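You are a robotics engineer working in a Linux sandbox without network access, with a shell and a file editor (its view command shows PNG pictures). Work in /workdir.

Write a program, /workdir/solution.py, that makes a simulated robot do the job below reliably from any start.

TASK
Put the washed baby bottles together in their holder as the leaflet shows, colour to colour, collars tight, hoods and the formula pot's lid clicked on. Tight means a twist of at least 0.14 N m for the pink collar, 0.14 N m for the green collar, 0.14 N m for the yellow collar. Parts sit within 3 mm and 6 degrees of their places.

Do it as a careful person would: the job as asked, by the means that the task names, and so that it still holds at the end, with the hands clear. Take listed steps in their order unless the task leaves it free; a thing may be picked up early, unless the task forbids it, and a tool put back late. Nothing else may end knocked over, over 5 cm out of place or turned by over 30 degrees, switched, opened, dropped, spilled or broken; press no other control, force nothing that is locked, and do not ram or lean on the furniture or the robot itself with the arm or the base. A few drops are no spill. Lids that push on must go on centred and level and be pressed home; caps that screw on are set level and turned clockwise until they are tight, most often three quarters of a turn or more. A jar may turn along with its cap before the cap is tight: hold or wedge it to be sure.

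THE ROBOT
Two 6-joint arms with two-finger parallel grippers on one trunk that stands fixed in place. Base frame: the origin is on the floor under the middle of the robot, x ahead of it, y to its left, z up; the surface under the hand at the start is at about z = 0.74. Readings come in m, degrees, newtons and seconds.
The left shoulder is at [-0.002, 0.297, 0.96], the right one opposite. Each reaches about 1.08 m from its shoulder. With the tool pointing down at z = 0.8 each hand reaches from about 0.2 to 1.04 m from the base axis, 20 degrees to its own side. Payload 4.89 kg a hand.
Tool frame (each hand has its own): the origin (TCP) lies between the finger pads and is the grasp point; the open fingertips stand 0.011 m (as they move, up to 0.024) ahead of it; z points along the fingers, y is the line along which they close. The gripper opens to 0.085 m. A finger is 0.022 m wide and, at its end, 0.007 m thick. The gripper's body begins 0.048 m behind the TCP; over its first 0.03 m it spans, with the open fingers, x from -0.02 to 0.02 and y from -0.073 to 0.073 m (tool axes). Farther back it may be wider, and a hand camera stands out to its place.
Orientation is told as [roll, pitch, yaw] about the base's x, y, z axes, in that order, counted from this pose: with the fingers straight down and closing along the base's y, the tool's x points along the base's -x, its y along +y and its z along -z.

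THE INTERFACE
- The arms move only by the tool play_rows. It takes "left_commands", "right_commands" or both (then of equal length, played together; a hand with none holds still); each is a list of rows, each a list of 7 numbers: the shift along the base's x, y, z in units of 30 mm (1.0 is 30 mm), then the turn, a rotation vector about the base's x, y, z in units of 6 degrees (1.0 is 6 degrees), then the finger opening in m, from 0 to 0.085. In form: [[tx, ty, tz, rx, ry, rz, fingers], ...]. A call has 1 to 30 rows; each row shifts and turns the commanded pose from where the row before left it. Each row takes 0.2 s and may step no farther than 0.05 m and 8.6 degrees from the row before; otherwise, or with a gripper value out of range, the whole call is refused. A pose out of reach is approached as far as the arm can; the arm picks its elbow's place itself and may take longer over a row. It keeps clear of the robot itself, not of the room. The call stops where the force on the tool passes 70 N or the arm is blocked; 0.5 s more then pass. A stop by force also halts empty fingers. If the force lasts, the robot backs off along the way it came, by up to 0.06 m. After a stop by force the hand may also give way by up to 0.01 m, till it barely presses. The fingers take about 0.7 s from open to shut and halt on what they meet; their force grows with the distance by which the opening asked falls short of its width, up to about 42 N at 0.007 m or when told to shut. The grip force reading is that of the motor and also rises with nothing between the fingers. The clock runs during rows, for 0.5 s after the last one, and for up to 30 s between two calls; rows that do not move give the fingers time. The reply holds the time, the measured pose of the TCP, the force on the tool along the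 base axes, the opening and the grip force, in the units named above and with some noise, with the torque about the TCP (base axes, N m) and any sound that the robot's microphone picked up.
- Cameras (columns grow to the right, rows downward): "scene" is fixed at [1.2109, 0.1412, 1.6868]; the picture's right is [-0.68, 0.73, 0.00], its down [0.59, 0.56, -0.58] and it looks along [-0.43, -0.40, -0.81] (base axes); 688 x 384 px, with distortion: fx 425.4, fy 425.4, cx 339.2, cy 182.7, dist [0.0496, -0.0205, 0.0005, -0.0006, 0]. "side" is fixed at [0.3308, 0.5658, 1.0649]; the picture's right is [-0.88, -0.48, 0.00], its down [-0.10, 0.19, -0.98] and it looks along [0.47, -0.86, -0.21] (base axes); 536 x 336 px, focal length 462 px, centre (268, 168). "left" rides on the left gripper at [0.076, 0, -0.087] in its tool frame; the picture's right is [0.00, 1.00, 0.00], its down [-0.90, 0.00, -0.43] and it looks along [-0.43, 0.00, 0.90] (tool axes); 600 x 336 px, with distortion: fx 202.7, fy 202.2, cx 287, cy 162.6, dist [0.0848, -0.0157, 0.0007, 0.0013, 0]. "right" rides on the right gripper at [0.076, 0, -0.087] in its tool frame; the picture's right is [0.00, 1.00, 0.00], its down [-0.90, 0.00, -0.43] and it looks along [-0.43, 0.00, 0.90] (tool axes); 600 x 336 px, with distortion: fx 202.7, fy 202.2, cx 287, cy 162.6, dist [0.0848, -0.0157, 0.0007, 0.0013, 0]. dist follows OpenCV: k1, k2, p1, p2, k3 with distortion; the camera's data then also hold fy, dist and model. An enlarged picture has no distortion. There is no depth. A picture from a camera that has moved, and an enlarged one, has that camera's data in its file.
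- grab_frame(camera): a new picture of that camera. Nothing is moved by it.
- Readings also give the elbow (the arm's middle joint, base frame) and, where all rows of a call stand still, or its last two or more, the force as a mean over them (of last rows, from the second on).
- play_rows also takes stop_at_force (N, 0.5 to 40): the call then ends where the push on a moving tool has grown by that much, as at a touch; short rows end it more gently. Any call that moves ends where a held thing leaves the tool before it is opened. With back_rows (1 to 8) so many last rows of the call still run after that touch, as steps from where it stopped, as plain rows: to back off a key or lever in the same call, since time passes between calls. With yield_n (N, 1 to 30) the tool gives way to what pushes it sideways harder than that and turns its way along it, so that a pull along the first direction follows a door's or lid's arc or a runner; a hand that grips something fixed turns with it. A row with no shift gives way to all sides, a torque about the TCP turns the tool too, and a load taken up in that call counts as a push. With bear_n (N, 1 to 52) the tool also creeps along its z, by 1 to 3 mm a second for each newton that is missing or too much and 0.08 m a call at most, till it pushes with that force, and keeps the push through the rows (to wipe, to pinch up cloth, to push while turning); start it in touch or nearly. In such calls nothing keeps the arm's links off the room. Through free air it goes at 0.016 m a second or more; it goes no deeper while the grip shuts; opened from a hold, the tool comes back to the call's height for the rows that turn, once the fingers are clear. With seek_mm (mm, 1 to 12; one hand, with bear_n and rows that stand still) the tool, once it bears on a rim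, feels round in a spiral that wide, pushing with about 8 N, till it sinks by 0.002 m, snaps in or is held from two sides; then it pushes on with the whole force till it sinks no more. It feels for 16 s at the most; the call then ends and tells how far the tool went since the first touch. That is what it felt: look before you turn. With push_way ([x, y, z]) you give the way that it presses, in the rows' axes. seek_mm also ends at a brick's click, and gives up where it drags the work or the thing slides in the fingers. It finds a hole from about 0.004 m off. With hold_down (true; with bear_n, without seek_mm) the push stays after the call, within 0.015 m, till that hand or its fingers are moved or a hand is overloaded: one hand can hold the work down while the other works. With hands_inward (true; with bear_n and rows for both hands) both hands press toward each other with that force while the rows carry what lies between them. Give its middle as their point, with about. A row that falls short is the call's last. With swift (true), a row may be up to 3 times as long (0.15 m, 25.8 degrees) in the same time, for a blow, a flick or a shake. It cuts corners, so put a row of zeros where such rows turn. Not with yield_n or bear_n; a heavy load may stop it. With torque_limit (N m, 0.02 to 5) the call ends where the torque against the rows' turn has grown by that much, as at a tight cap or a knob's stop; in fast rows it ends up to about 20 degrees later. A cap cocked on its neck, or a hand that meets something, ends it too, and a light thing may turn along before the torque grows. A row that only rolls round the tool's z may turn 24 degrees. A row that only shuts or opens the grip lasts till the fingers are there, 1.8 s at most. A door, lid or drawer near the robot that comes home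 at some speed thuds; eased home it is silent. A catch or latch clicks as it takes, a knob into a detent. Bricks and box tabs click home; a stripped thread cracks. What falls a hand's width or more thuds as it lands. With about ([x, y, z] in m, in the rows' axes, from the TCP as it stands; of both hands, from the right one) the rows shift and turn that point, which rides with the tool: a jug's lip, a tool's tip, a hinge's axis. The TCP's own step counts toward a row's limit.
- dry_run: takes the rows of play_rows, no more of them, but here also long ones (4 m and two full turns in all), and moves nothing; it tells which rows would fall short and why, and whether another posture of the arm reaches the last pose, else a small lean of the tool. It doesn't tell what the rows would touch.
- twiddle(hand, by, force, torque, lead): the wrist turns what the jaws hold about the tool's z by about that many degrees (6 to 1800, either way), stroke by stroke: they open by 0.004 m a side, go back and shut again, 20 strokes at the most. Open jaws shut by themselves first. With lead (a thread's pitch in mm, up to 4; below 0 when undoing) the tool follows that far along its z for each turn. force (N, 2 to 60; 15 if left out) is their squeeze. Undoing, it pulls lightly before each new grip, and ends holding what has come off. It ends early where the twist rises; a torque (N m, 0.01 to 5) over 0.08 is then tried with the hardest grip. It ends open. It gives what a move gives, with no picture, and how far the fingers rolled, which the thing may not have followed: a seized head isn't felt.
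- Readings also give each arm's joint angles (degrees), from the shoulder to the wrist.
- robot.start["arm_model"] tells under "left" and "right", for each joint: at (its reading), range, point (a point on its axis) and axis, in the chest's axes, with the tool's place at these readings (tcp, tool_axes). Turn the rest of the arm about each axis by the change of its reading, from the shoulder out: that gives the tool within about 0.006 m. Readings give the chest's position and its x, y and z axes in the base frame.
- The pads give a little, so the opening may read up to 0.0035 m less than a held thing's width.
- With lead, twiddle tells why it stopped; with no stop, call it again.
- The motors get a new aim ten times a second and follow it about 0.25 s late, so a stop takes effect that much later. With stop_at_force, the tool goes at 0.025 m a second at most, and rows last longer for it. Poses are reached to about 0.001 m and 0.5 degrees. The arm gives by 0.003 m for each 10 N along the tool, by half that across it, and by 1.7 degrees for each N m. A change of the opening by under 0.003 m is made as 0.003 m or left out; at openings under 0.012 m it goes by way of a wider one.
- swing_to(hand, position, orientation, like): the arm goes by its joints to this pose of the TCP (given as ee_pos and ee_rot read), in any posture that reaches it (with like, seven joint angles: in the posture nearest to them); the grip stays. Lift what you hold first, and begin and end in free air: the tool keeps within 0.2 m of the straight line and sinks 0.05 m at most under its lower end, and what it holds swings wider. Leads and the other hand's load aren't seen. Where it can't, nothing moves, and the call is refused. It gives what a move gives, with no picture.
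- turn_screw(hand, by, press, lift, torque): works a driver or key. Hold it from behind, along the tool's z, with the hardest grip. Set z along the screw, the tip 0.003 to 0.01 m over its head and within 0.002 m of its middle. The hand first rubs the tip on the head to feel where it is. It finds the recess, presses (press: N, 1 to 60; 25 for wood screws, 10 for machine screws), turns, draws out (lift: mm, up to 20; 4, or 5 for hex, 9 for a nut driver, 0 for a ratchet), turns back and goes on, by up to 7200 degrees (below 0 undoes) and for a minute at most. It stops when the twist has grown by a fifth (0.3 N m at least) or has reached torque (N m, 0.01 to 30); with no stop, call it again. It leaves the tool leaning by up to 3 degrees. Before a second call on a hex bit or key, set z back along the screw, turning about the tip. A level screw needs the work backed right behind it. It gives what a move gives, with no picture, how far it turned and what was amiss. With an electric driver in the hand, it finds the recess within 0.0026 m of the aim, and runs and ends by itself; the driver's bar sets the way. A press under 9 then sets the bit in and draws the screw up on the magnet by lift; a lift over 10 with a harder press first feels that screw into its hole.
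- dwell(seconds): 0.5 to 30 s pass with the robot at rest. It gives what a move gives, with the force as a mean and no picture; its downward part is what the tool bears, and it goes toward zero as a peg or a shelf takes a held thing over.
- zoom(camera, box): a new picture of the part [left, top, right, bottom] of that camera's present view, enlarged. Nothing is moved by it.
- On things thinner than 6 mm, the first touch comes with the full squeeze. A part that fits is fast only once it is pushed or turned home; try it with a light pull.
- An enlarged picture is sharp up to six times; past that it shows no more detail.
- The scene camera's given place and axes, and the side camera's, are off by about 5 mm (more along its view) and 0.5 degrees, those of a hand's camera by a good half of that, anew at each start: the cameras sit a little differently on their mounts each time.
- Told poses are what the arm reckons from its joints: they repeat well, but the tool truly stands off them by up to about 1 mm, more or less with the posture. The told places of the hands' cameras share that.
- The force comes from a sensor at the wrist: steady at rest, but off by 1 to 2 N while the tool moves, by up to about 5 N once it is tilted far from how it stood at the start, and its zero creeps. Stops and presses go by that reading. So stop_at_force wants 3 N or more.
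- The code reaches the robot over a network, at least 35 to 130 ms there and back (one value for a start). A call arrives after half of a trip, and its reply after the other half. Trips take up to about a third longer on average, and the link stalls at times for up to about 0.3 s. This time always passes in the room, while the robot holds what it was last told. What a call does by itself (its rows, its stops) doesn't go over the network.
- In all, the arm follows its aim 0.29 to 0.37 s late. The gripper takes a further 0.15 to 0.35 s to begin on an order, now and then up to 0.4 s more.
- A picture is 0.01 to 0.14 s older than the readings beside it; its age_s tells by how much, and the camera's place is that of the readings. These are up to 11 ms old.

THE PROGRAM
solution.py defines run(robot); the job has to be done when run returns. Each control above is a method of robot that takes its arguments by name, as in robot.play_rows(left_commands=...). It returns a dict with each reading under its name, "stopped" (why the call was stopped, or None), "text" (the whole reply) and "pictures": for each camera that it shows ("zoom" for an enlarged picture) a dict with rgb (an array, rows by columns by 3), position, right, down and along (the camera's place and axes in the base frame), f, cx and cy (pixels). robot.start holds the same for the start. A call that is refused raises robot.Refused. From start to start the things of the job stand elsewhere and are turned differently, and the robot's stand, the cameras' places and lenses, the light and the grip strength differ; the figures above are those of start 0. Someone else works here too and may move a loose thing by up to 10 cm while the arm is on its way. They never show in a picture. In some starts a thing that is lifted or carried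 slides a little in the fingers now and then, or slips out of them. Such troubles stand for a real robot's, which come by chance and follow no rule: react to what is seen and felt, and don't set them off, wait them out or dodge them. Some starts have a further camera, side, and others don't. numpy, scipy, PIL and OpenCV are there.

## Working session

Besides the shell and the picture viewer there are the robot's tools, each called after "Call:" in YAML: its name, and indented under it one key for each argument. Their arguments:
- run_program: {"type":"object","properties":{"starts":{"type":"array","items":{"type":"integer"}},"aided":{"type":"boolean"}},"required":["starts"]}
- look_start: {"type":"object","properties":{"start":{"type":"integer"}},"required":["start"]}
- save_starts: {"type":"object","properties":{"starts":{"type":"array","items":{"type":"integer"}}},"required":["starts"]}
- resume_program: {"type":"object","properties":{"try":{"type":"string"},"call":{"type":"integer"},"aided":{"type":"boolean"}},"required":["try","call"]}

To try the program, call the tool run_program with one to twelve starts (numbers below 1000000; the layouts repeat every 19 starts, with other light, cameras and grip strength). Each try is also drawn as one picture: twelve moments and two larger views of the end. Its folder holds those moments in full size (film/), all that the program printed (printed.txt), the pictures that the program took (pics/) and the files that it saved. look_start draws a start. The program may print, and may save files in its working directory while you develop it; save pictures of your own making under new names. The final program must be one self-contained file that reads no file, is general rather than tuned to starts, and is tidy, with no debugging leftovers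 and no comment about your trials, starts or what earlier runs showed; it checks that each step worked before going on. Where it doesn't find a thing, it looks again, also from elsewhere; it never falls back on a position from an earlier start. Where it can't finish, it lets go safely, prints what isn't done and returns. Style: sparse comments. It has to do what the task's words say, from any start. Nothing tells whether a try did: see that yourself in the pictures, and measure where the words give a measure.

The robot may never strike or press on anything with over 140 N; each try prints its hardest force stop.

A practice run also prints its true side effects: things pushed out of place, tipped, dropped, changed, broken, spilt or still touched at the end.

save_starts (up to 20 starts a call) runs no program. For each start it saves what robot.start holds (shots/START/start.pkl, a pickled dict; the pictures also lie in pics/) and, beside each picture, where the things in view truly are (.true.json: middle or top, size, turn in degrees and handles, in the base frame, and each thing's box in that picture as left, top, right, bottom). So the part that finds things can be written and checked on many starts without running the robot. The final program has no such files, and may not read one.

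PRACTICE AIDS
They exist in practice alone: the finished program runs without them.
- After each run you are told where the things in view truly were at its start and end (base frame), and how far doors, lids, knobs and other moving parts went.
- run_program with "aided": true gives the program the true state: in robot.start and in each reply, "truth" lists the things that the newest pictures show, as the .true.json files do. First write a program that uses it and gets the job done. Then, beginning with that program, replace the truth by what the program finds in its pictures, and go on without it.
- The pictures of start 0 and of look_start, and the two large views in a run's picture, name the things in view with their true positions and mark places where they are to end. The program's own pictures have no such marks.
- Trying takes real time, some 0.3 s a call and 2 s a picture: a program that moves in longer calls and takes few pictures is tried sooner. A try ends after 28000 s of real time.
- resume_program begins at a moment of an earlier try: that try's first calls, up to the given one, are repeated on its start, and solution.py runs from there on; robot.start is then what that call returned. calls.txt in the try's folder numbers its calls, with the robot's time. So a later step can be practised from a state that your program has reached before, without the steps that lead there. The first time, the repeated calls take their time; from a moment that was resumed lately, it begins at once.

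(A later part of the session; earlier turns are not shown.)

View /workdir/v/a.png

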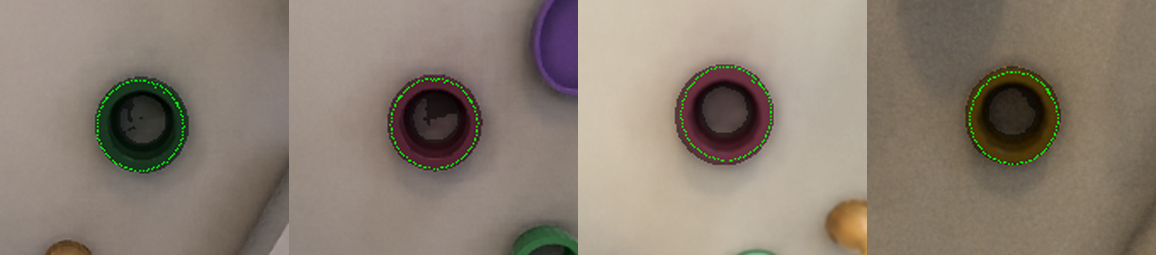

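```bash
cd /workdir && ls && wc -l src/*.py && cat fin.py && cat mk.py && cat ed.py
```

```text
__pycache__
cam.py
dbg.py
dev.py
dv.py
e1.py
e2.py
e3.py
e4.py
e5.py
e6.py
e7.py
e8.py
e9.py
ec.py
ed.py
fin.py
final_035.py
mk.py
p1.py
p2.py
p3.py
p4.py
p5.py
p6.py
p7.py
p8.py
pics
runs
shots
solution.py
src
src_027
src_030
src_031
src_033
src_035
st.py
start0
t1.py
t10.py
t11.py
t12.py
t13.py
t14.py
t15.py
t16.py
t17.py
t18.py
t19.py
t2.py
t20.py
t21.py
t22.py
t23.py
t24.py
t25.py
t26.py
t27.py
t28.py
t29.py
t3.py
t30.py
t31.py
t32.py
t33.py
t34.py
t35.py
t36.py
t37.py
t38.py
t39.py
t4.py
t40.py
t41.py
t42.py
t43.py
t44.py
t45.py
t46.py
t47.py
t48.py
t49.py
t5.py
t50.py
t51.py
t52.py
t53.py
t54.py
t55.py
t56.py
t57.py
t58.py
t59.py
t6.py
t60.py
t61.py
t62.py
t63.py
t7.py
t8.py
t9.py
tile.py
truth.py
v
x1.py
x2.py
   250 src/a.py
   376 src/b.py
   454 src/c.py
    26 src/cam0.py
   107 src/core0.py
   614 src/d.py
    98 src/fit0.py
  1925 total
"""builds the tidy solution.py"""
import glob,re,ast
s=''.join(open(f).read() for f in sorted(glob.glob('/workdir/src/[a-d].py')))
s=''.join(l for l in s.splitlines(True) if not re.search(r'\bnote\(|checkpoint\(|certainty',l))
compile(s,'s','exec'); open('/workdir/solution.py','w').write(s)
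import builtins
tree=ast.parse(s)
names=[n for n in ast.walk(tree) if isinstance(n,ast.Name)]
loads={n.id for n in names if isinstance(n.ctx,ast.Load)}|{n.attr for n in ast.walk(tree) if isinstance(n,ast.Attribute) and isinstance(n.ctx,ast.Load)}
defs={n.id for n in names if not isinstance(n.ctx,ast.Load)}|{n.name for n in ast.walk(tree) if isinstance(n,(ast.FunctionDef,ast.ClassDef))}|{a.asname or a.name for n in ast.walk(tree) if isinstance(n,(ast.Import,ast.ImportFrom)) for a in n.names}|{n.attr for n in ast.walk(tree) if isinstance(n,ast.Attribute) and isinstance(n.ctx,ast.Store)}
args={n.arg for n in ast.walk(tree) if isinstance(n,ast.arg)}|{n.name for n in ast.walk(tree) if isinstance(n,ast.ExceptHandler)}
print('unused',sorted(defs-loads)); print('undefined',sorted({n.id for n in names}-defs-args-set(dir(builtins))))
for f in ast.walk(tree):
    if isinstance(f,ast.FunctionDef):
        N=[n for n in ast.walk(f) if isinstance(n,ast.Name)]
        u=({n.id for n in N if isinstance(n.ctx,ast.Store)}|{a.arg for a in f.args.args})-{n.id for n in N if isinstance(n.ctx,ast.Load)}-{'_','self'}
        if u: print(f.name,u)
print(len(s.splitlines()),'lines; long:',[i+1 for i,l in enumerate(s.splitlines()) if len(l)>132])
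"""mk.py [run call] [extra.py]: builds the dev solution.py"""
import sys, base64, glob
s=''.join(open(f).read() for f in sorted(glob.glob('/workdir/src/[a-e].py')))+open('/workdir/dbg.py').read()
a=sys.argv[1:]
if a and not a[0].endswith('.py'):
    s+=f"\n_STATE={base64.b64encode(open(f'{a[0]}/s{a[1]}.pkl','rb').read())!r}\n_CALL={a[1]}\nJob.prepare=_restore\n"; a=a[2:]
for f in a: s+='\n'+open(f).read()
compile(s,'s','exec'); open('/workdir/solution.py','w').write(s)
def sub(f,a,b):
    f='/workdir/src/'+f+'.py'; s=open(f).read(); assert s.count(a)==1,(f,a,s.count(a)); open(f,'w').write(s.replace(a,b))
def span(f,a,b,new):
    f='/workdir/src/'+f+'.py'; s=open(f).read(); assert s.count(a)==1,(f,a,s.count(a)); i=s.index(a); j=s.index(b,i) if b else len(s); open(f,'w').write(s[:i]+new+s[j:])
```

```bash
cd /workdir && cat src/a.py
```

```text
"""Puts the baby bottles and the formula pot together in their holder."""
from collections import Counter, namedtuple
from copy import copy
from itertools import chain, islice, product

import cv2
import numpy as np
from scipy.ndimage import map_coordinates
from scipy.spatial.transform import Rotation

TABLE = 0.74
UP = np.array([0.0, 0.0, 1.0])

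# Outlines of the parts: (radius, height) from the foot up.
PROFILES = {
    'bottle': [(0.0225, 0), (0.025, 0.0025), (0.025, 0.084), (0.0235, 0.089), (0.0172, 0.097), (0.0172, 0.11)],
    'tube': [(0.003, 0), (0.004, 0.002), (0.004, 0.066), (0.0135, 0.078), (0.0135, 0.08), (0.017, 0.08),
             (0.017, 0.083), (0.0108, 0.083), (0.0108, 0.092), (0.0098, 0.093)],
    'teat': [(0.0165, 0), (0.0165, 0.003), (0.013, 0.003), (0.013, 0.011), (0.0118, 0.017), (0.009, 0.0215),
             (0.0055, 0.026), (0.005, 0.029), (0.0056, 0.033), (0.0036, 0.038)],
    'collar': [(0.023, 0), (0.023, 0.012), (0.0208, 0.012), (0.0208, 0.019), (0.02, 0.02)],
    'hood': [(0.0235, 0), (0.0235, 0.037), (0.0222, 0.042), (0.018, 0.046)],
    'pot': [(0.023, 0), (0.025, 0.002), (0.025, 0.062)],
    'lid': [(0.027, 0), (0.027, 0.012), (0.026, 0.013)],
    'ring': [(0.0313, 0), (0.0313, 0.0001)],
}
# How far down a part the fingers reach, and its width there.
BITES = {'bottle': (0.054, 0.05), 'tube': (0.072, 0.033), 'teat': (0.005, 0.026), 'collar': (0.003, 0.048),
         'hood': (0.014, 0.048), 'pot': (0.035, 0.05), 'lid': (0.002, 0.054)}
# Height of each part's foot over the table once it is fitted.
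SEATS = {'bottle': 0.006, 'tube': 0.036, 'teat': 0.119, 'collar': 0.105, 'hood': 0.117, 'pot': 0.006, 'lid': 0.06}
CARRIERS = {'teat': 'tube', 'collar': 'teat', 'hood': 'collar'}
WELLS = {'pink': 0.12, 'green': 0.04, 'yellow': -0.04, 'purple': -0.12}
# How far from upright, in degrees, a part lies on its side, and how far it may lean and still fall upright.
LYING = {'tube': 80.5, 'teat': 110}
RIGHTING = {'bottle': 12, 'teat': 30, 'collar': 35, 'hood': 25, 'pot': 25, 'lid': 35}
HOLDER = np.array([0.086, 0.33, 0.0323])
RACK, RACK_HOLES = np.array([0.045, 0.169, 0.045]), (-0.062, 0, 0.062)
OWN_COLOURS = {'tube': 'blue', 'teat': 'amber'}
STEPS = [(kind, well) for kind in ('bottle', 'tube', 'teat', 'collar', 'hood')
         for well in ('pink', 'green', 'yellow')] + [('pot', 'purple'), ('lid', 'purple')]

# The workplace, counted from the holder's middle: boxes as x0, x1, y0, y1, height.
WALLS = [(-1.5, 0.6, -0.7, -0.425, 2), (0.38, 0.6, -0.7, 1.5, 2)]
TAP_BOARD = (-0.125, -0.025, 0.385, 0.53, 0.015)
CLUTTER = [TAP_BOARD, (-0.102, -0.048, 0.423, 0.477, 0.1),
           (-0.087, -0.057, 0.45, 0.6, 0.085), (0.018, 0.068, 0.39, 0.44, 0.025), (0.015, 0.075, 0.47, 0.67, 0.05),
           (0.105, 0.135, 0.42, 0.55, 0.02), (-0.16, -0.12, 0.555, 0.595, 0.06), (-0.4, -0.1, 0.63, 0.9, 0.04)]
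LEAFLETS = [(-0.21, 0.21), (0.328, 0.747)]
LEAFLET_FEET, LEAFLET_LEAN, LEAFLET_LENGTH = np.arange(0.15, 0.19, 0.002), np.radians(30), 0.31
TABLE_EDGES = np.array([[-0.4, -0.42], [0.37, 0.56]])


class Trouble(Exception):
    """A step did not go as it should."""


# ---------------------------------------------------------------- geometry

def rot(axis, angle):
    angle = np.asarray(angle, float)
    i, j = (axis + 1) % 3, (axis + 2) % 3
    R = np.zeros(angle.shape + (3, 3))
    R[..., axis, axis] = 1
    R[..., i, i] = R[..., j, j] = np.cos(angle)
    R[..., j, i], R[..., i, j] = np.sin(angle), -np.sin(angle)
    return R


def turn(vector):
    return Rotation.from_rotvec(vector).as_matrix()


def rotvec(R):
    return Rotation.from_matrix(R).as_rotvec()


def pose(point, R=np.eye(3)):
    point = np.asarray(point, float)
    T = np.zeros(np.broadcast_shapes(point.shape[:-1], R.shape[:-2]) + (4, 4))
    T[..., :3, :3], T[..., :3, 3], T[..., 3, 3] = R, point, 1
    return T


def shifted(T, shift):
    return pose(T[..., :3, 3] + shift, T[..., :3, :3])


def backed(T, distance):
    return shifted(T, -distance * T[..., :3, 2])


def turned(T, R, centre):
    return pose(centre + R @ (T[:3, 3] - centre), R @ T[:3, :3])


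def apply(T, points):
    return points @ np.swapaxes(T[..., :3, :3], -1, -2) + T[..., None, :3, 3]


def between(A, B):
    return B[:3, 3] - A[:3, 3], rotvec(B[:3, :3] @ A[:3, :3].T)


def norm(v):
    return np.linalg.norm(v, axis=-1)


def box(frame, x0, x1, y0, y1, height):
    return frame @ pose([(x0 + x1) / 2, (y0 + y1) / 2, 0]), np.array([(x1 - x0) / 2, (y1 - y0) / 2, height])


def gap(points, solids):
    """Distance to the nearest solid. A solid is a pose and half sizes: three for a box, two for a cylinder."""
    nearest = np.ones(points.shape[:-1])
    for T, half in solids:
        d = (points - T[:3, 3]) @ T[:3, :3]
        over = [np.abs(d[..., k]) for k in range(3)] if len(half) == 3 else \
            [np.hypot(d[..., 0], d[..., 1]), np.abs(d[..., 2])]
        over = [o - h for o, h in zip(over, half)]
        outside = np.sqrt(sum(np.maximum(o, 0) ** 2 for o in over))
        nearest = np.minimum(nearest, outside + np.minimum(np.max(over, 0), 0))
    return nearest


class Part:
    """A round part. Its frame has its origin at the foot, z along the axis and y level."""

    def __init__(self, kind, colour, foot, axis=UP, hidden=0.0):
        self.kind, self.colour, self.hidden = kind, colour, hidden
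        self.certainty = 0.0
        self.radius, self.length = np.max(PROFILES[kind], axis=0)
        self.move(foot, axis)

    def move(self, foot, axis):
        self.foot, self.axis = np.array(foot, float), np.array(axis, float)
        self.heading = np.arctan2(axis[1], axis[0])
        self.tilt = np.arctan2(np.hypot(axis[0], axis[1]), axis[2])
        self.frame = pose(foot, rot(2, self.heading) @ rot(1, self.tilt))
        self.middle = self.at(self.length / 2)

    def at(self, height):
        return self.foot + self.axis * height

    def copy(self, shift=0.0):
        return Part(self.kind, self.colour, self.foot + shift, self.axis, self.hidden)

    def flipped(self):
        return Part(self.kind, self.colour, self.at(self.length), -self.axis)

    def carried(self, T):
        return Part(self.kind, self.colour, T[:3, :3] @ self.foot + T[:3, 3], T[:3, :3] @ self.axis, self.hidden)

    def profile(self):
        """The outline of what shows; the hidden length at the foot is left out."""
        profile = np.array(PROFILES[self.kind], float)
        first = (np.interp(self.hidden, profile[:, 1], profile[:, 0]), self.hidden)
        return np.array([first] + [p for p in profile if p[1] > self.hidden])

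    def solids(self):
        spans = {'tube': [(0.004, 0, 0.07), (0.017, 0.07, 0.093)], 'teat': [(0.0165, 0, 0.02), (0.007, 0.02, 0.038)]}
        return [(shifted(self.frame, self.axis * (low + high) / 2), np.array([radius, (high - low) / 2]))
                for radius, low, high in spans.get(self.kind, [(self.radius, 0, self.length)])]

    def spheres(self):
        if self.kind == 'tube':
            return np.array([(0, 0, z, 0.006) for z in np.arange(0.004, 0.07, 0.01)] + [(0, 0, 0.082, 0.017)])
        r = min(0.012, self.length / 2)
        return np.array([((self.radius - r) * np.cos(a), (self.radius - r) * np.sin(a), z, r + 0.001)
                         for z in np.linspace(r, self.length - r, int(self.length / 0.02) + 1)
                         for a in np.arange(8) * np.pi / 4])


def resting(kind, colour, spot, tilt=0, heading=0.0):
    """A part that rests on the table with its middle over the spot, its axis tilted by so many degrees."""
    part = Part(kind, colour, np.zeros(3), rot(2, heading) @ rot(1, np.radians(tilt)) @ UP)
    lowest = (np.array(PROFILES[kind]) @ [-np.sin(part.tilt), np.cos(part.tilt)]).min()
    return part.copy(np.append(spot[:2] - part.middle[:2], TABLE - lowest))


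# ---------------------------------------------------------------- the arms

MIRROR = {'right': np.array([1.0, 1, 1]), 'left': np.array([1.0, -1, 1])}
SHOULDER = np.array([0.06, -0.42, 0.96])
UPPER_ARM, FOREARM, WRIST_1, WRIST_2, WRIST_3 = 0.425, 0.392, 0.134, 0.1, 0.242
JOINT_RANGE = np.radians([[-100, -60, 8, -50, 20, -168], [100, 106, 156, 262, 160, 168]])
FLANGE = np.array([[-1.0, 0, 0], [0, 0, 1], [0, 1, 0]])
CAMERA = np.array([0.076, 0, -0.087])


def tool_axes(yaw, slant=0.0):
    """Fingers down, slanted towards the heading yaw, with the camera on the other side."""
    return rot(2, yaw) @ rot(1, -np.asarray(slant, float)) @ np.diag([-1.0, 1, -1])


def forward(hand, q):
    """The tool's pose, and spheres (centres, radii) round the arm's links."""
    m = MIRROR[hand]
    R1 = rot(2, q[..., 0])
    R2 = R1 @ rot(1, q[..., 1])
    R3 = R2 @ rot(1, q[..., 2])
    R4 = R3 @ rot(1, -q[..., 3])
    R = R4 @ rot(0, -q[..., 4]) @ rot(1, q[..., 5]) @ FLANGE
    inward, fore = R1[..., 1], R3[..., 2]
    elbow = SHOULDER + UPPER_ARM * R2[..., 2]
    first = elbow + FOREARM * fore
    second = first + WRIST_1 * inward
    third = second + WRIST_2 * R4[..., 0]
    links = [(elbow + 0.03 * inward, 0.07), (elbow + 0.15 * inward, 0.075), (first - 0.012 * inward, 0.053),
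             (first + 0.06 * inward, 0.048), (second - 0.015 * R4[..., 0], 0.055), (third, 0.05),
             (third - 0.02 * R[..., 2], 0.053)] + [(first - d * fore, 0.052) for d in (0.06, 0.13, 0.2, 0.28)]
    T = pose((third + WRIST_3 * R[..., 2]) * m, m[:, None] * R * m)
    return T, np.stack([c * m for c, _ in links], -2), np.array([r for _, r in links])


def inverse(hand, T):
    """Joint angles with the elbow up; NaN where the pose is out of reach."""
    m = MIRROR[hand]
    R = m[:, None] * T[..., :3, :3] * m
    wrist = T[..., :3, 3] * m - WRIST_3 * R[..., 2] - SHOULDER
    out = np.hypot(wrist[..., 0], wrist[..., 1])
    with np.errstate(invalid='ignore'):
        q1 = np.arctan2(wrist[..., 1], wrist[..., 0]) - np.arcsin(WRIST_1 / out)
        R = rot(2, -q1) @ R
        q5 = np.arccos(np.clip(R[..., 1, 2], -1, 1))
        pitch = np.arctan2(-R[..., 0, 2], -R[..., 2, 2])
        r = np.sqrt(out ** 2 - WRIST_1 ** 2) - WRIST_2 * np.cos(pitch)
        z = wrist[..., 2] + WRIST_2 * np.sin(pitch)
        q3 = np.arccos((r * r + z * z - UPPER_ARM ** 2 - FOREARM ** 2) / (2 * UPPER_ARM * FOREARM))
        q2 = np.arctan2(r, z) - np.arctan2(FOREARM * np.sin(q3), UPPER_ARM + FOREARM * np.cos(q3))
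        roll = rot(0, q5) @ rot(1, -pitch) @ R @ FLANGE.T
        q = np.stack([q1, q2, q3, q2 + q3 - pitch, q5, np.arctan2(roll[..., 0, 2], roll[..., 0, 0])], -1)
        return np.where(((q >= JOINT_RANGE[0]) & (q <= JOINT_RANGE[1])).all(-1, keepdims=True), q, np.nan)


def fingertip(opening):
    """How far the fingertips stand ahead of the TCP."""
    return np.sqrt(0.0575 ** 2 - (opening / 2 - 0.0055) ** 2) - 0.033


def gripper_spheres(opening):
    """Spheres (x, y, z, radius) round the gripper in the tool frame; those of the pads come first."""
    y, tip = opening / 2, fingertip(opening)
    finger = [(0.006, y + 0.0035, tip - 0.005, 0.0055), (0.006, y + 0.004, tip - 0.015, 0.0065),
              (0.006, y + 0.007, tip - 0.028, 0.009), (0.008, y + 0.012, tip - 0.042, 0.012),
              (0.006, y + 0.022, tip - 0.052, 0.012), (0.005, y / 2 + 0.041, tip - 0.068, 0.013),
              (0.005, y / 5 + 0.051, tip - 0.091, 0.014)]
    body = [(0, 0.018, -0.069, 0.022), (0, -0.018, -0.069, 0.022), (0, 0, -0.112, 0.04), (0, 0, -0.145, 0.043),
            (0, 0, -0.19, 0.046), (0.081, 0, -0.092, 0.021), (0.052, 0, -0.105, 0.018), (-0.04, 0, -0.097, 0.023)]
    return np.array([(i * a, j * b, z, r) for a, b, z, r in finger for i in (1, -1) for j in (1, -1)] + body)
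```

```bash
cd /workdir && cat src/b.py
```

```text
# ---------------------------------------------------------------- seeing

CHROMA = np.array([[0.866, -0.866, 0], [0.5, 0.5, -1]], np.float32)
# Hue, its spread and the least saturation, once the table is taken as white.
COLOURS = {'pink': (1, 36, 0.14), 'amber': (66, 22, 0.27), 'yellow': (80, 15, 0.27), 'green': (171, 42, 0.14),
           'blue': (242, 20, 0.25), 'purple': (286, 22, 0.2)}
# Collars are deeper in colour than this, the other parts of their colour paler.
DEEP = {'pink': 0.335, 'green': 0.35, 'yellow': 0.515, 'amber': 0.52}
# The hue that parts amber from yellow.
AMBER_LIMIT = 70.5
# Radii between which the closed end of a part is flat.
FACES = {'collar': (0.0152, 0.019), 'lid': (0.004, 0.0235), 'pot': (0.008, 0.0228)}


class View:
    def __init__(self, picture, mount=np.eye(4), white=None):
        rgb = np.asarray(picture['rgb'], np.float32)
        self.size = np.array(rgb.shape[1::-1])
        u, _, v = np.linalg.svd(np.array([picture['right'], picture['down'], picture['along']], float).T)
        self.told = pose(picture['position'], u @ v)
        self.focal = np.array([picture['f'], picture.get('fy', picture['f'])], float)
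        self.centre = np.array([picture['cx'], picture['cy']], float)
        self.lens = np.array(picture.get('dist', np.zeros(5)), float)
        self.open = np.ones(rgb.shape[:2], np.uint8)
        self.remount(mount)
        self.white = self.table_colour(rgb) if white is None else white
        self.image = rgb / self.white.astype(np.float32)
        self.chroma = self.image @ CHROMA.T

    def table_colour(self, rgb):
        x, y = np.meshgrid(np.arange(0.45, 0.8, 0.006), np.arange(-0.55, 0.2, 0.006))
        points = np.c_[x.ravel(), y.ravel(), np.full(x.size, TABLE)]
        pixels = np.stack([self.sample(rgb[..., k], points) for k in range(3)], -1)
        pixels = pixels[pixels.min(1) > 0] if pixels.any() else rgb.reshape(-1, 3) + 1
        pixels = pixels[pixels.mean(1) >= 0.6 * np.percentile(pixels.mean(1), 80)]
        white = np.median(pixels, 0)
        for _ in range(3):
            off = norm((pixels / white) @ CHROMA.T)
            white = np.median(pixels[off <= np.percentile(off, 70)], 0)
        return white

    def remount(self, mount):
        T = self.told @ mount
        self.eye, self.axes = T[:3, 3], T[:3, :3]

    def project(self, points):
        c = (points - self.eye) @ self.axes
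        x, y = (np.clip(c[..., k] / np.maximum(c[..., 2], 1e-3), -2.2, 2.2) for k in (0, 1))
        k1, k2, p1, p2 = self.lens[:4]
        r = np.minimum(x * x + y * y, 3.2)
        radial = 1 + k1 * r + k2 * r * r
        return np.stack([x * radial + 2 * p1 * x * y + p2 * (r + 2 * x * x),
                         y * radial + p1 * (r + 2 * y * y) + 2 * p2 * x * y], -1) * self.focal + self.centre

    def onto(self, pixel, height):
        flat = cv2.undistortPoints(((pixel - self.centre) / self.focal).reshape(1, 1, 2), np.eye(3), self.lens)
        ray = self.axes @ np.append(flat.ravel(), 1)
        return self.eye + ray * (height - self.eye[2]) / min(ray[2], -1e-3)

    def sample(self, image, points):
        uv = self.project(points)
        return map_coordinates(image, [uv[..., 1], uv[..., 0]], order=1, cval=0)

    def pixel(self, point):
        return norm(point - self.eye) / self.focal[0]

    def cover(self, centres, radii):
        """Marks what the given spheres hide."""
        ring = np.array([[np.cos(a), np.sin(a), 0] for a in np.arange(12) * np.pi / 6]) @ self.axes.T
        for centre, radius in zip(centres, radii):
            if (centre - self.eye) @ self.axes[:, 2] > 1.5 * radius:
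                cv2.fillConvexPoly(self.open, self.project(centre + radius * ring).astype(np.int32), 0)

    def without(self, parts):
        """The same view, blind where these parts are."""
        view = copy(self)
        view.open = self.open * (1 - self.silhouette(parts))
        return view

    def silhouette(self, parts):
        mask = np.zeros_like(self.open)
        for part in parts:
            mask |= paint(project_circles(self, part), self.size)
        return cv2.dilate(mask, np.ones((5, 5)))

    def tint(self, colour):
        hue = np.radians(COLOURS[colour][0])
        return self.chroma @ np.float32([np.cos(hue), np.sin(hue)]), self.chroma @ np.float32([-np.sin(hue), np.cos(hue)])

    def segment(self):
        chroma = cv2.GaussianBlur(self.chroma, (0, 0), 0.7)
        self.hue, strength = np.degrees(np.arctan2(chroma[..., 1], chroma[..., 0])), norm(chroma)
        self.saturation = strength / (cv2.GaussianBlur(self.image.max(-1), (0, 0), 0.7) + 0.02)
        self.masks = {}
        for colour, (middle, spread, least) in COLOURS.items():
            mask = (np.abs((self.hue - middle + 180) % 360 - 180) < spread) & (self.saturation > least) & (strength > 0.06)
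            self.masks[colour] = cv2.morphologyEx(mask.astype(np.uint8) * self.open, cv2.MORPH_CLOSE, np.ones((3, 3)))
        self.unexplained = self.open.copy()

    def filling(self, part):
        """The share of the part's silhouette that shows its colour."""
        self.segment()
        inside = paint(project_circles(self, part), self.size) * self.open
        return (inside * self.masks[part.colour]).sum() / (inside.sum() + 1)

    def hide(self, T, half, colours=COLOURS):
        """Behind a block nothing can be told, except where one of the colours shows in front of it."""
        corners = apply(T, half * np.array([(x, y, z) for x in (-1, 1) for y in (-1, 0, 1) for z in (0, 1)]))
        if ((corners - self.eye) @ self.axes[:, 2]).min() > 0.02:
            block = cv2.fillConvexPoly(np.zeros_like(self.open), cv2.convexHull(self.project(corners).astype(np.int32)), 1)
            self.unexplained[block > sum(self.masks[colour] for colour in colours)] = 0

    def explain(self, parts):
        self.unexplained[self.silhouette(parts) > 0] = 0


def project_circles(view, part):
    a = np.arange(24) * np.pi / 12
    r, z = part.profile().T[:, :, None]
    return view.project(apply(part.frame, np.stack([r * np.cos(a), r * np.sin(a), z + 0 * a], -1)))


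def paint(circles, size):
    mask = np.zeros(size[::-1], np.uint8)
    circles = (circles * 8).astype(np.int32)
    for a, b in zip(circles[:-1], circles[1:]):
        cv2.fillConvexPoly(mask, cv2.convexHull(np.r_[a, b]), 1, shift=3)
    return mask


def window(image, low, high, stride):
    out = np.zeros((high - low)[::-1] * stride, np.float32)
    low, high = low * stride, high * stride
    a, b = np.maximum(low, 0), np.minimum(high, image.shape[::-1])
    if (b > a).all():
        out[a[1] - low[1]:b[1] - low[1], a[0] - low[0]:b[0] - low[0]] = image[a[1]:b[1], a[0]:b[0]]
    return np.ascontiguousarray(out[::stride, ::stride])


def match(view, part, search=2):
    """Slides the part's silhouette over its colour: the best score, the share in sight, the part moved there."""
    circles = project_circles(view, part)
    if (circles.max((0, 1)) < 0).any() or (circles.min((0, 1)) > view.size).any() or np.ptp(circles, axis=(0, 1)).max() > 400:
        return 0.0, 0.0, part
    stride = max(1, int(np.ptp(circles, axis=(0, 1)).min() / 18), search // 8)
    circles, search, cell = circles / stride, -(-search // stride), stride * view.pixel(part.middle)
    band = int(max(2, 0.005 / cell))
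    low, high = circles.min((0, 1)).astype(int) - band - 1, circles.max((0, 1)).astype(int) + band + 2
    inner = paint(circles - low, high - low).astype(np.float32)
    outer = cv2.dilate(inner, cv2.getStructuringElement(cv2.MORPH_ELLIPSE, (2 * band + 1,) * 2)) - inner
    if part.kind in ('collar', 'bottle'):
        bore = circles[-1 if (view.eye - part.middle) @ part.axis > 0 else 0] - low
        cv2.fillConvexPoly(inner, np.round(bore.mean(0) + 0.75 * (bore - bore.mean(0))).astype(np.int32), 0)
    known = window(view.unexplained, low - search, high + search, stride)
    colour = window(view.masks[part.colour], low - search, high + search, stride) * known
    filled, seen, spilt, around = (cv2.matchTemplate(image, template, cv2.TM_CCORR)
                                   for template in (inner, outer) for image in (colour, known))
    share = np.abs(seen) / max(inner.sum(), 1)
    score = filled / (seen + 1) - spilt / (around + 1)
    row, column = np.unravel_index(np.argmax(score * np.sqrt(share)), score.shape)
    shift, best = np.array([column, row]) - search, float(score[row, column])
    inside = inner * colour[row:row + inner.shape[0], column:column + inner.shape[1]] > 0
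    if part.colour in DEEP and inside.any():
        depth, hue = (np.median(window(image, low + shift, high + shift, stride)[inside])
                      for image in (view.saturation, view.hue))
        best -= np.clip(5 * (depth - DEEP[part.colour]) * (-1 if part.kind == 'collar' else 1), 0, 0.3)
        best -= np.clip(0.08 * (hue - AMBER_LIMIT) * {'amber': 1, 'yellow': -1}.get(part.colour, 0), 0, 0.4)
    moved = view.onto(view.project(part.middle) + shift * stride, part.middle[2])
    return best, float(share[row, column]), part.copy(moved - part.middle)


def outline(view, part):
    """Points on the part's outer silhouette, with their outward normals."""
    eye = (view.eye - part.foot) @ part.frame[:3, :3]
    profile = np.r_[[[0, part.hidden]], part.profile(), [[0, part.length]]]
    step = np.diff(profile, axis=0)
    normal = np.c_[step[:, 1], -step[:, 0]] / norm(step)[:, None]
    bearing = np.arctan2(eye[1], eye[0])
    facing = (profile[:-1, 0] * normal[:, 0] - normal[:, 1] * (eye[2] - profile[:-1, 1])) / \
        (normal[:, 0] * norm(eye[:2]) + 1e-12)
    half = np.arccos(np.clip(facing, -1, 1))
    points, normals = [], []
    for k, (r, z) in enumerate(profile[:-1]):
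        if abs(facing[k]) < 1:
            n = int(norm(step[k]) / 0.0015) + 1
            side = profile[k] + np.outer((np.arange(n) + 0.5) / n, step[k])
            for a in (bearing - half[k], bearing + half[k]):
                spread = np.array([[np.cos(a), np.sin(a), 0], [0, 0, 1]])
                points.append(side @ spread)
                normals.append(np.tile(normal[k] @ spread, (n, 1)))
        if k > (part.hidden > 0) and step[k - 1, 0] * step[k, 1] > step[k - 1, 1] * step[k, 0]:
            a = np.linspace(-np.pi, np.pi, int(r * 4000), endpoint=False)
            a = a[(np.abs(a) < half[k]) != (np.abs(a) < half[k - 1])] + bearing
            radial = np.c_[np.cos(a), np.sin(a), 0 * a]
            rim = r * radial + z * UP
            across = np.cross(np.cross(UP, radial), rim - eye)
            out, up = normal[k] + normal[k - 1]
            across *= np.sign((across * (out * radial + up * UP)).sum(1))[:, None]
            points.append(rim)
            normals.append(across / (norm(across)[:, None] + 1e-12))
    points, normals = apply(part.frame, np.concatenate(points)), np.concatenate(normals) @ part.frame[:3, :3].T
    free = (1 - paint(project_circles(view, part), view.size)) * view.open
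    beside = view.sample(free, points + max(0.0012, 1.8 * view.pixel(part.middle)) * normals) > 0
    return points[beside], normals[beside]


def edges(view, part, reach):
    """Outline points, their normals, how far out the colour really ends there, and how many were tried."""
    points, normals = outline(view, part)
    step, flank = max(0.6 * view.pixel(part.middle), 0.0002), 3
    n = int(reach / step) + flank + 2
    t = np.arange(-n, n + 1) * step
    lines = points[:, None] + normals[:, None] * t[:, None]
    along, across = (view.sample(image, lines) for image in view.tint(part.colour))
    along = np.maximum(along, 0)
    drop = (along[:, :-2] - along[:, 2:])[:, flank - 1:len(t) - flank - 1]
    first = np.argmax(drop * np.exp(-0.5 * (t[flank:-flank] / reach) ** 2), 1)
    row = np.arange(len(points))
    ramp = along[row[:, None], first[:, None] + np.arange(2 * flank + 1)]
    inside, outside = ramp[:, :1], ramp[:, -1:]
    level = np.clip((ramp - outside) / np.maximum(inside - outside, 1e-3), 0.25, 0.75) * 2 - 0.5
    offsets = t[first] + (level.sum(1) - 0.5) * step
    good = (inside[:, 0] > 0.1) & (outside[:, 0] < 0.45 * inside[:, 0])
    good &= np.abs(across[row, first]) < 0.6 * inside[:, 0]
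    good &= view.sample(view.open, lines[row, first + 2 * flank]) > 0
    return points[good], normals[good], offsets[good], len(points)


def robust_step(J, offsets, scale, so_far, sigma):
    """Least squares that shrugs off strays and keeps the summed steps within about sigma."""
    J, x = J * sigma / scale, np.zeros(len(sigma))
    for _ in range(8):
        weight = 1 / (1 + (J @ x - offsets / scale) ** 2)
        x = np.linalg.solve((J.T * weight) @ J + np.eye(len(x)), (J.T * weight) @ offsets / scale - so_far / sigma)
    return x * sigma


def fit(views, part, sigma, axes=np.eye(3), pivot=0.0, reaches=(0.006, 0.004, 0.002, 0.0012)):
    """Lays the part's outline on its edges, by shifts and turns along axes. Gives it and the share that fits."""
    part, sigma, total = part.copy(), np.append(np.maximum(sigma, 1e-6), 5e-5), np.zeros(7)
    for reach in reaches:
        found = [edges(view, part, reach) for view in views]
        points, normals, offsets = (np.concatenate([f[k] for f in found]) for k in range(3))
        if len(points) < 12:
            return part, 0.0
        centre = part.at(pivot)
        J = np.c_[normals @ axes, np.cross(points - centre, normals) @ axes, np.ones(len(points))]
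        x = robust_step(J, offsets, reach / 4, total, sigma)
        total[:6] += x[:6]
        axis = turn(axes @ x[3:6]) @ part.axis
        part.move(centre + axes @ x[:3] - pivot * axis, axis)
    near = max(0.0006, 0.5 * views[0].pixel(part.middle))
    return part, (np.abs(J @ x - offsets) < near).sum() / sum(f[3] for f in found)


def fit_resting(views, part, reaches=(0.008, 0.005, 0.003, 0.002, 0.0012)):
    pivot = 0.0815 if part.kind == 'tube' else part.length / 2
    if abs(part.axis[2]) < 0.9:
        part = resting(part.kind, part.colour, part.middle, np.degrees(part.tilt), part.heading)
        return fit(views, part, [0.01, 0.01, 0.0005, 0, 0, 0.3], rot(2, part.heading), pivot, reaches)
    ways = [part, part.flipped()] if part.kind in ('hood', *FACES) else [part]
    fits = [fit(views, way, [0.01, 0.01, 0, 0, 0, 0], pivot=pivot, reaches=reaches) for way in ways]
    best, share = max(fits, key=lambda f: f[1])
    view = min(views, key=lambda v: v.pixel(best.middle))
    if len(fits) > 1 and view.pixel(best.middle) < 0.0013 and steepness(view.eye, best) > 0.55:
        fits.sort(key=lambda f: -f[0].axis[2])
        upside_down = fits[1][1] > fits[0][1] + 0.07 if part.kind == 'hood' else hollow(view, best) != (part.kind == 'pot')
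        return fits[int(upside_down)][0], share
    return fits[0][0], share


def steepness(eye, part):
    return (eye - part.middle)[2] / norm(eye - part.middle)


def hollow(view, part):
    """Whether the end that a standing part turns up is its open one, which is unevenly lit."""
    a = np.arange(48) * np.pi / 24
    circles = np.linspace(*FACES[part.kind], 20)[:, None, None] * np.stack([np.cos(a), np.sin(a), 0 * a], -1)
    light = np.median(view.sample(view.image.max(-1), part.middle + UP * part.length / 2 + circles), 1)
    return light.min() < 0.75 * light.max()


def vent_hole(views, tube):
    """Where the dark hole in the top of an upright vent tube is; None if it does not show."""
    disc = np.mgrid[-0.006:0.006:25j, -0.006:0.006:25j, 0:0:1j].reshape(3, -1).T
    disc = tube.at(tube.length) + disc[norm(disc) < 0.006]
    light = [view.sample(view.image.max(-1), disc) for view in views if view.sample(view.open, disc).all()]
    dark = sum(np.maximum(0.65 - layer / np.percentile(layer, 60), 0) for layer in light)
    return dark @ disc / dark.sum() if np.sum(dark) > 2 else None


def rings(holder):
    return [Part('ring', colour, apply(holder, np.array([[0, y, HOLDER[2]]]))[0]) for colour, y in WELLS.items()]


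CELL = 0.0025
GRID = np.stack(np.meshgrid(np.arange(0.3, 1.15, CELL), np.arange(-0.75, 0.5, CELL), [TABLE], indexing='ij'), -1)[:, :, 0]
RADII = np.hypot(*np.mgrid[-17:18, -17:18]) * CELL


def contrast(layer, on, beside):
    return cv2.filter2D(layer, -1, (on / on.sum() - beside / beside.sum()).astype(np.float32))


def best_row(maps, places, widest):
    """The pose at which marks at these places along y show best in their maps, and how well (0 to 1)."""
    best = (None, -1.0)
    for yaw in np.radians(np.arange(-widest, widest + 1, 1.5)):
        score = np.mean([np.roll(layer, (round(d * np.sin(yaw) / CELL), round(-d * np.cos(yaw) / CELL)), (0, 1))
                         for layer, d in zip(maps, places)], 0)
        i = np.unravel_index(np.argmax(score), score.shape)
        if score[i] > best[1]:
            best = (pose(GRID[i], rot(2, yaw)), score[i])
    return best


def spot_holder(views):
    on, beside = np.abs(RADII - 0.029) < 0.003, np.abs(np.abs(RADII - 0.029) - 0.009) < 0.003
    maps = []
    for colour in WELLS:
        tints = (view.tint(colour) for view in views)
        layers = [view.sample(np.clip((along - np.abs(across)) / 0.12, 0, 1), GRID + UP * HOLDER[2])
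                  for view, (along, across) in zip(views, tints)]
        maps.append(np.max([contrast(layer, on, beside) for layer in layers], 0))
    return best_row(maps, WELLS.values(), 40)


def spot_rack(views):
    """Finds the tube rack by its three dark holes."""
    total, count = 0, 1
    for view in views:
        grey, seen = (view.sample(image, GRID + UP * RACK[2]) for image in (view.image.max(-1), view.open))
        seen = cv2.erode(seen, np.ones((11, 11)))
        spot = contrast(np.clip(1 - grey / 0.6, 0, 1), RADII < 0.003, np.abs(RADII - 0.01) < 0.003)
        total, count = total + seen * spot, count + seen
    return best_row([total / count] * 3, RACK_HOLES, 90)


def spot_leaflet(views, room, y0, y1):
    """How far behind the holder a leaflet stands: where the views agree best on its print."""
    y, up = np.meshgrid(np.arange(y0 + 0.02, y1 - 0.02, 0.004), np.arange(0.03, 0.28, 0.004))
    face = np.c_[up.ravel() * np.sin(LEAFLET_LEAN), y.ravel(), up.ravel() * np.cos(LEAFLET_LEAN)]
    points = apply(room, face + LEAFLET_FEET[:, None, None] * [1, 0, 0])
    prints = []
    for view in views:
        fine, coarse = (cv2.GaussianBlur(view.image[..., 1], (0, 0), blur) for blur in (1, 6))
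        prints.append(view.sample(np.clip(fine - coarse, -0.1, 0.1) * cv2.erode(view.open, np.ones((15, 15))), points))
    return LEAFLET_FEET[np.argmax((np.sum(prints, 0) ** 2 - np.sum(np.square(prints), 0)).sum(1))]


def fit_holder(views, holder, mount, find_holder=True, find_mount=False):
    """The holder's pose and the camera's mount from the holder's rings, and the share of the rings that fits."""
    sigma = np.r_[np.array([0.02, 0.02, 0.1]) * find_holder, np.repeat([0.003, 0.005], 3) * find_mount, 0.0003] + 1e-7
    total = np.zeros(10)
    for reach in (0.008, 0.006, 0.004, 0.002, 0.0015, 0.0012):
        J, offsets, tried = [], [], 1
        for view in views:
            for ring in rings(holder):
                points, normals, offset, count = edges(view, ring, reach)
                J.append(np.c_[normals[:, :2], np.cross(points - holder[:3, 3], normals)[:, 2], -normals @ view.axes,
                               -np.cross(points - view.eye, normals) @ view.axes, np.ones(len(points))])
                offsets.append(offset)
                tried += count
        J, offsets = np.concatenate(J), np.concatenate(offsets)
        if len(J) < 30:
            return holder, mount, 0.0
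        x = robust_step(J, offsets, reach / 4, total, sigma)
        total[:9] += x[:9]
        holder = pose(holder[:3, 3] + [x[0], x[1], 0], rot(2, x[2]) @ holder[:3, :3])
        mount = mount @ pose(x[3:6], turn(x[6:9]))
        for view in views:
            view.remount(mount)
    return holder, mount, (np.abs(J @ x - offsets) < 0.0007).sum() / tried
```

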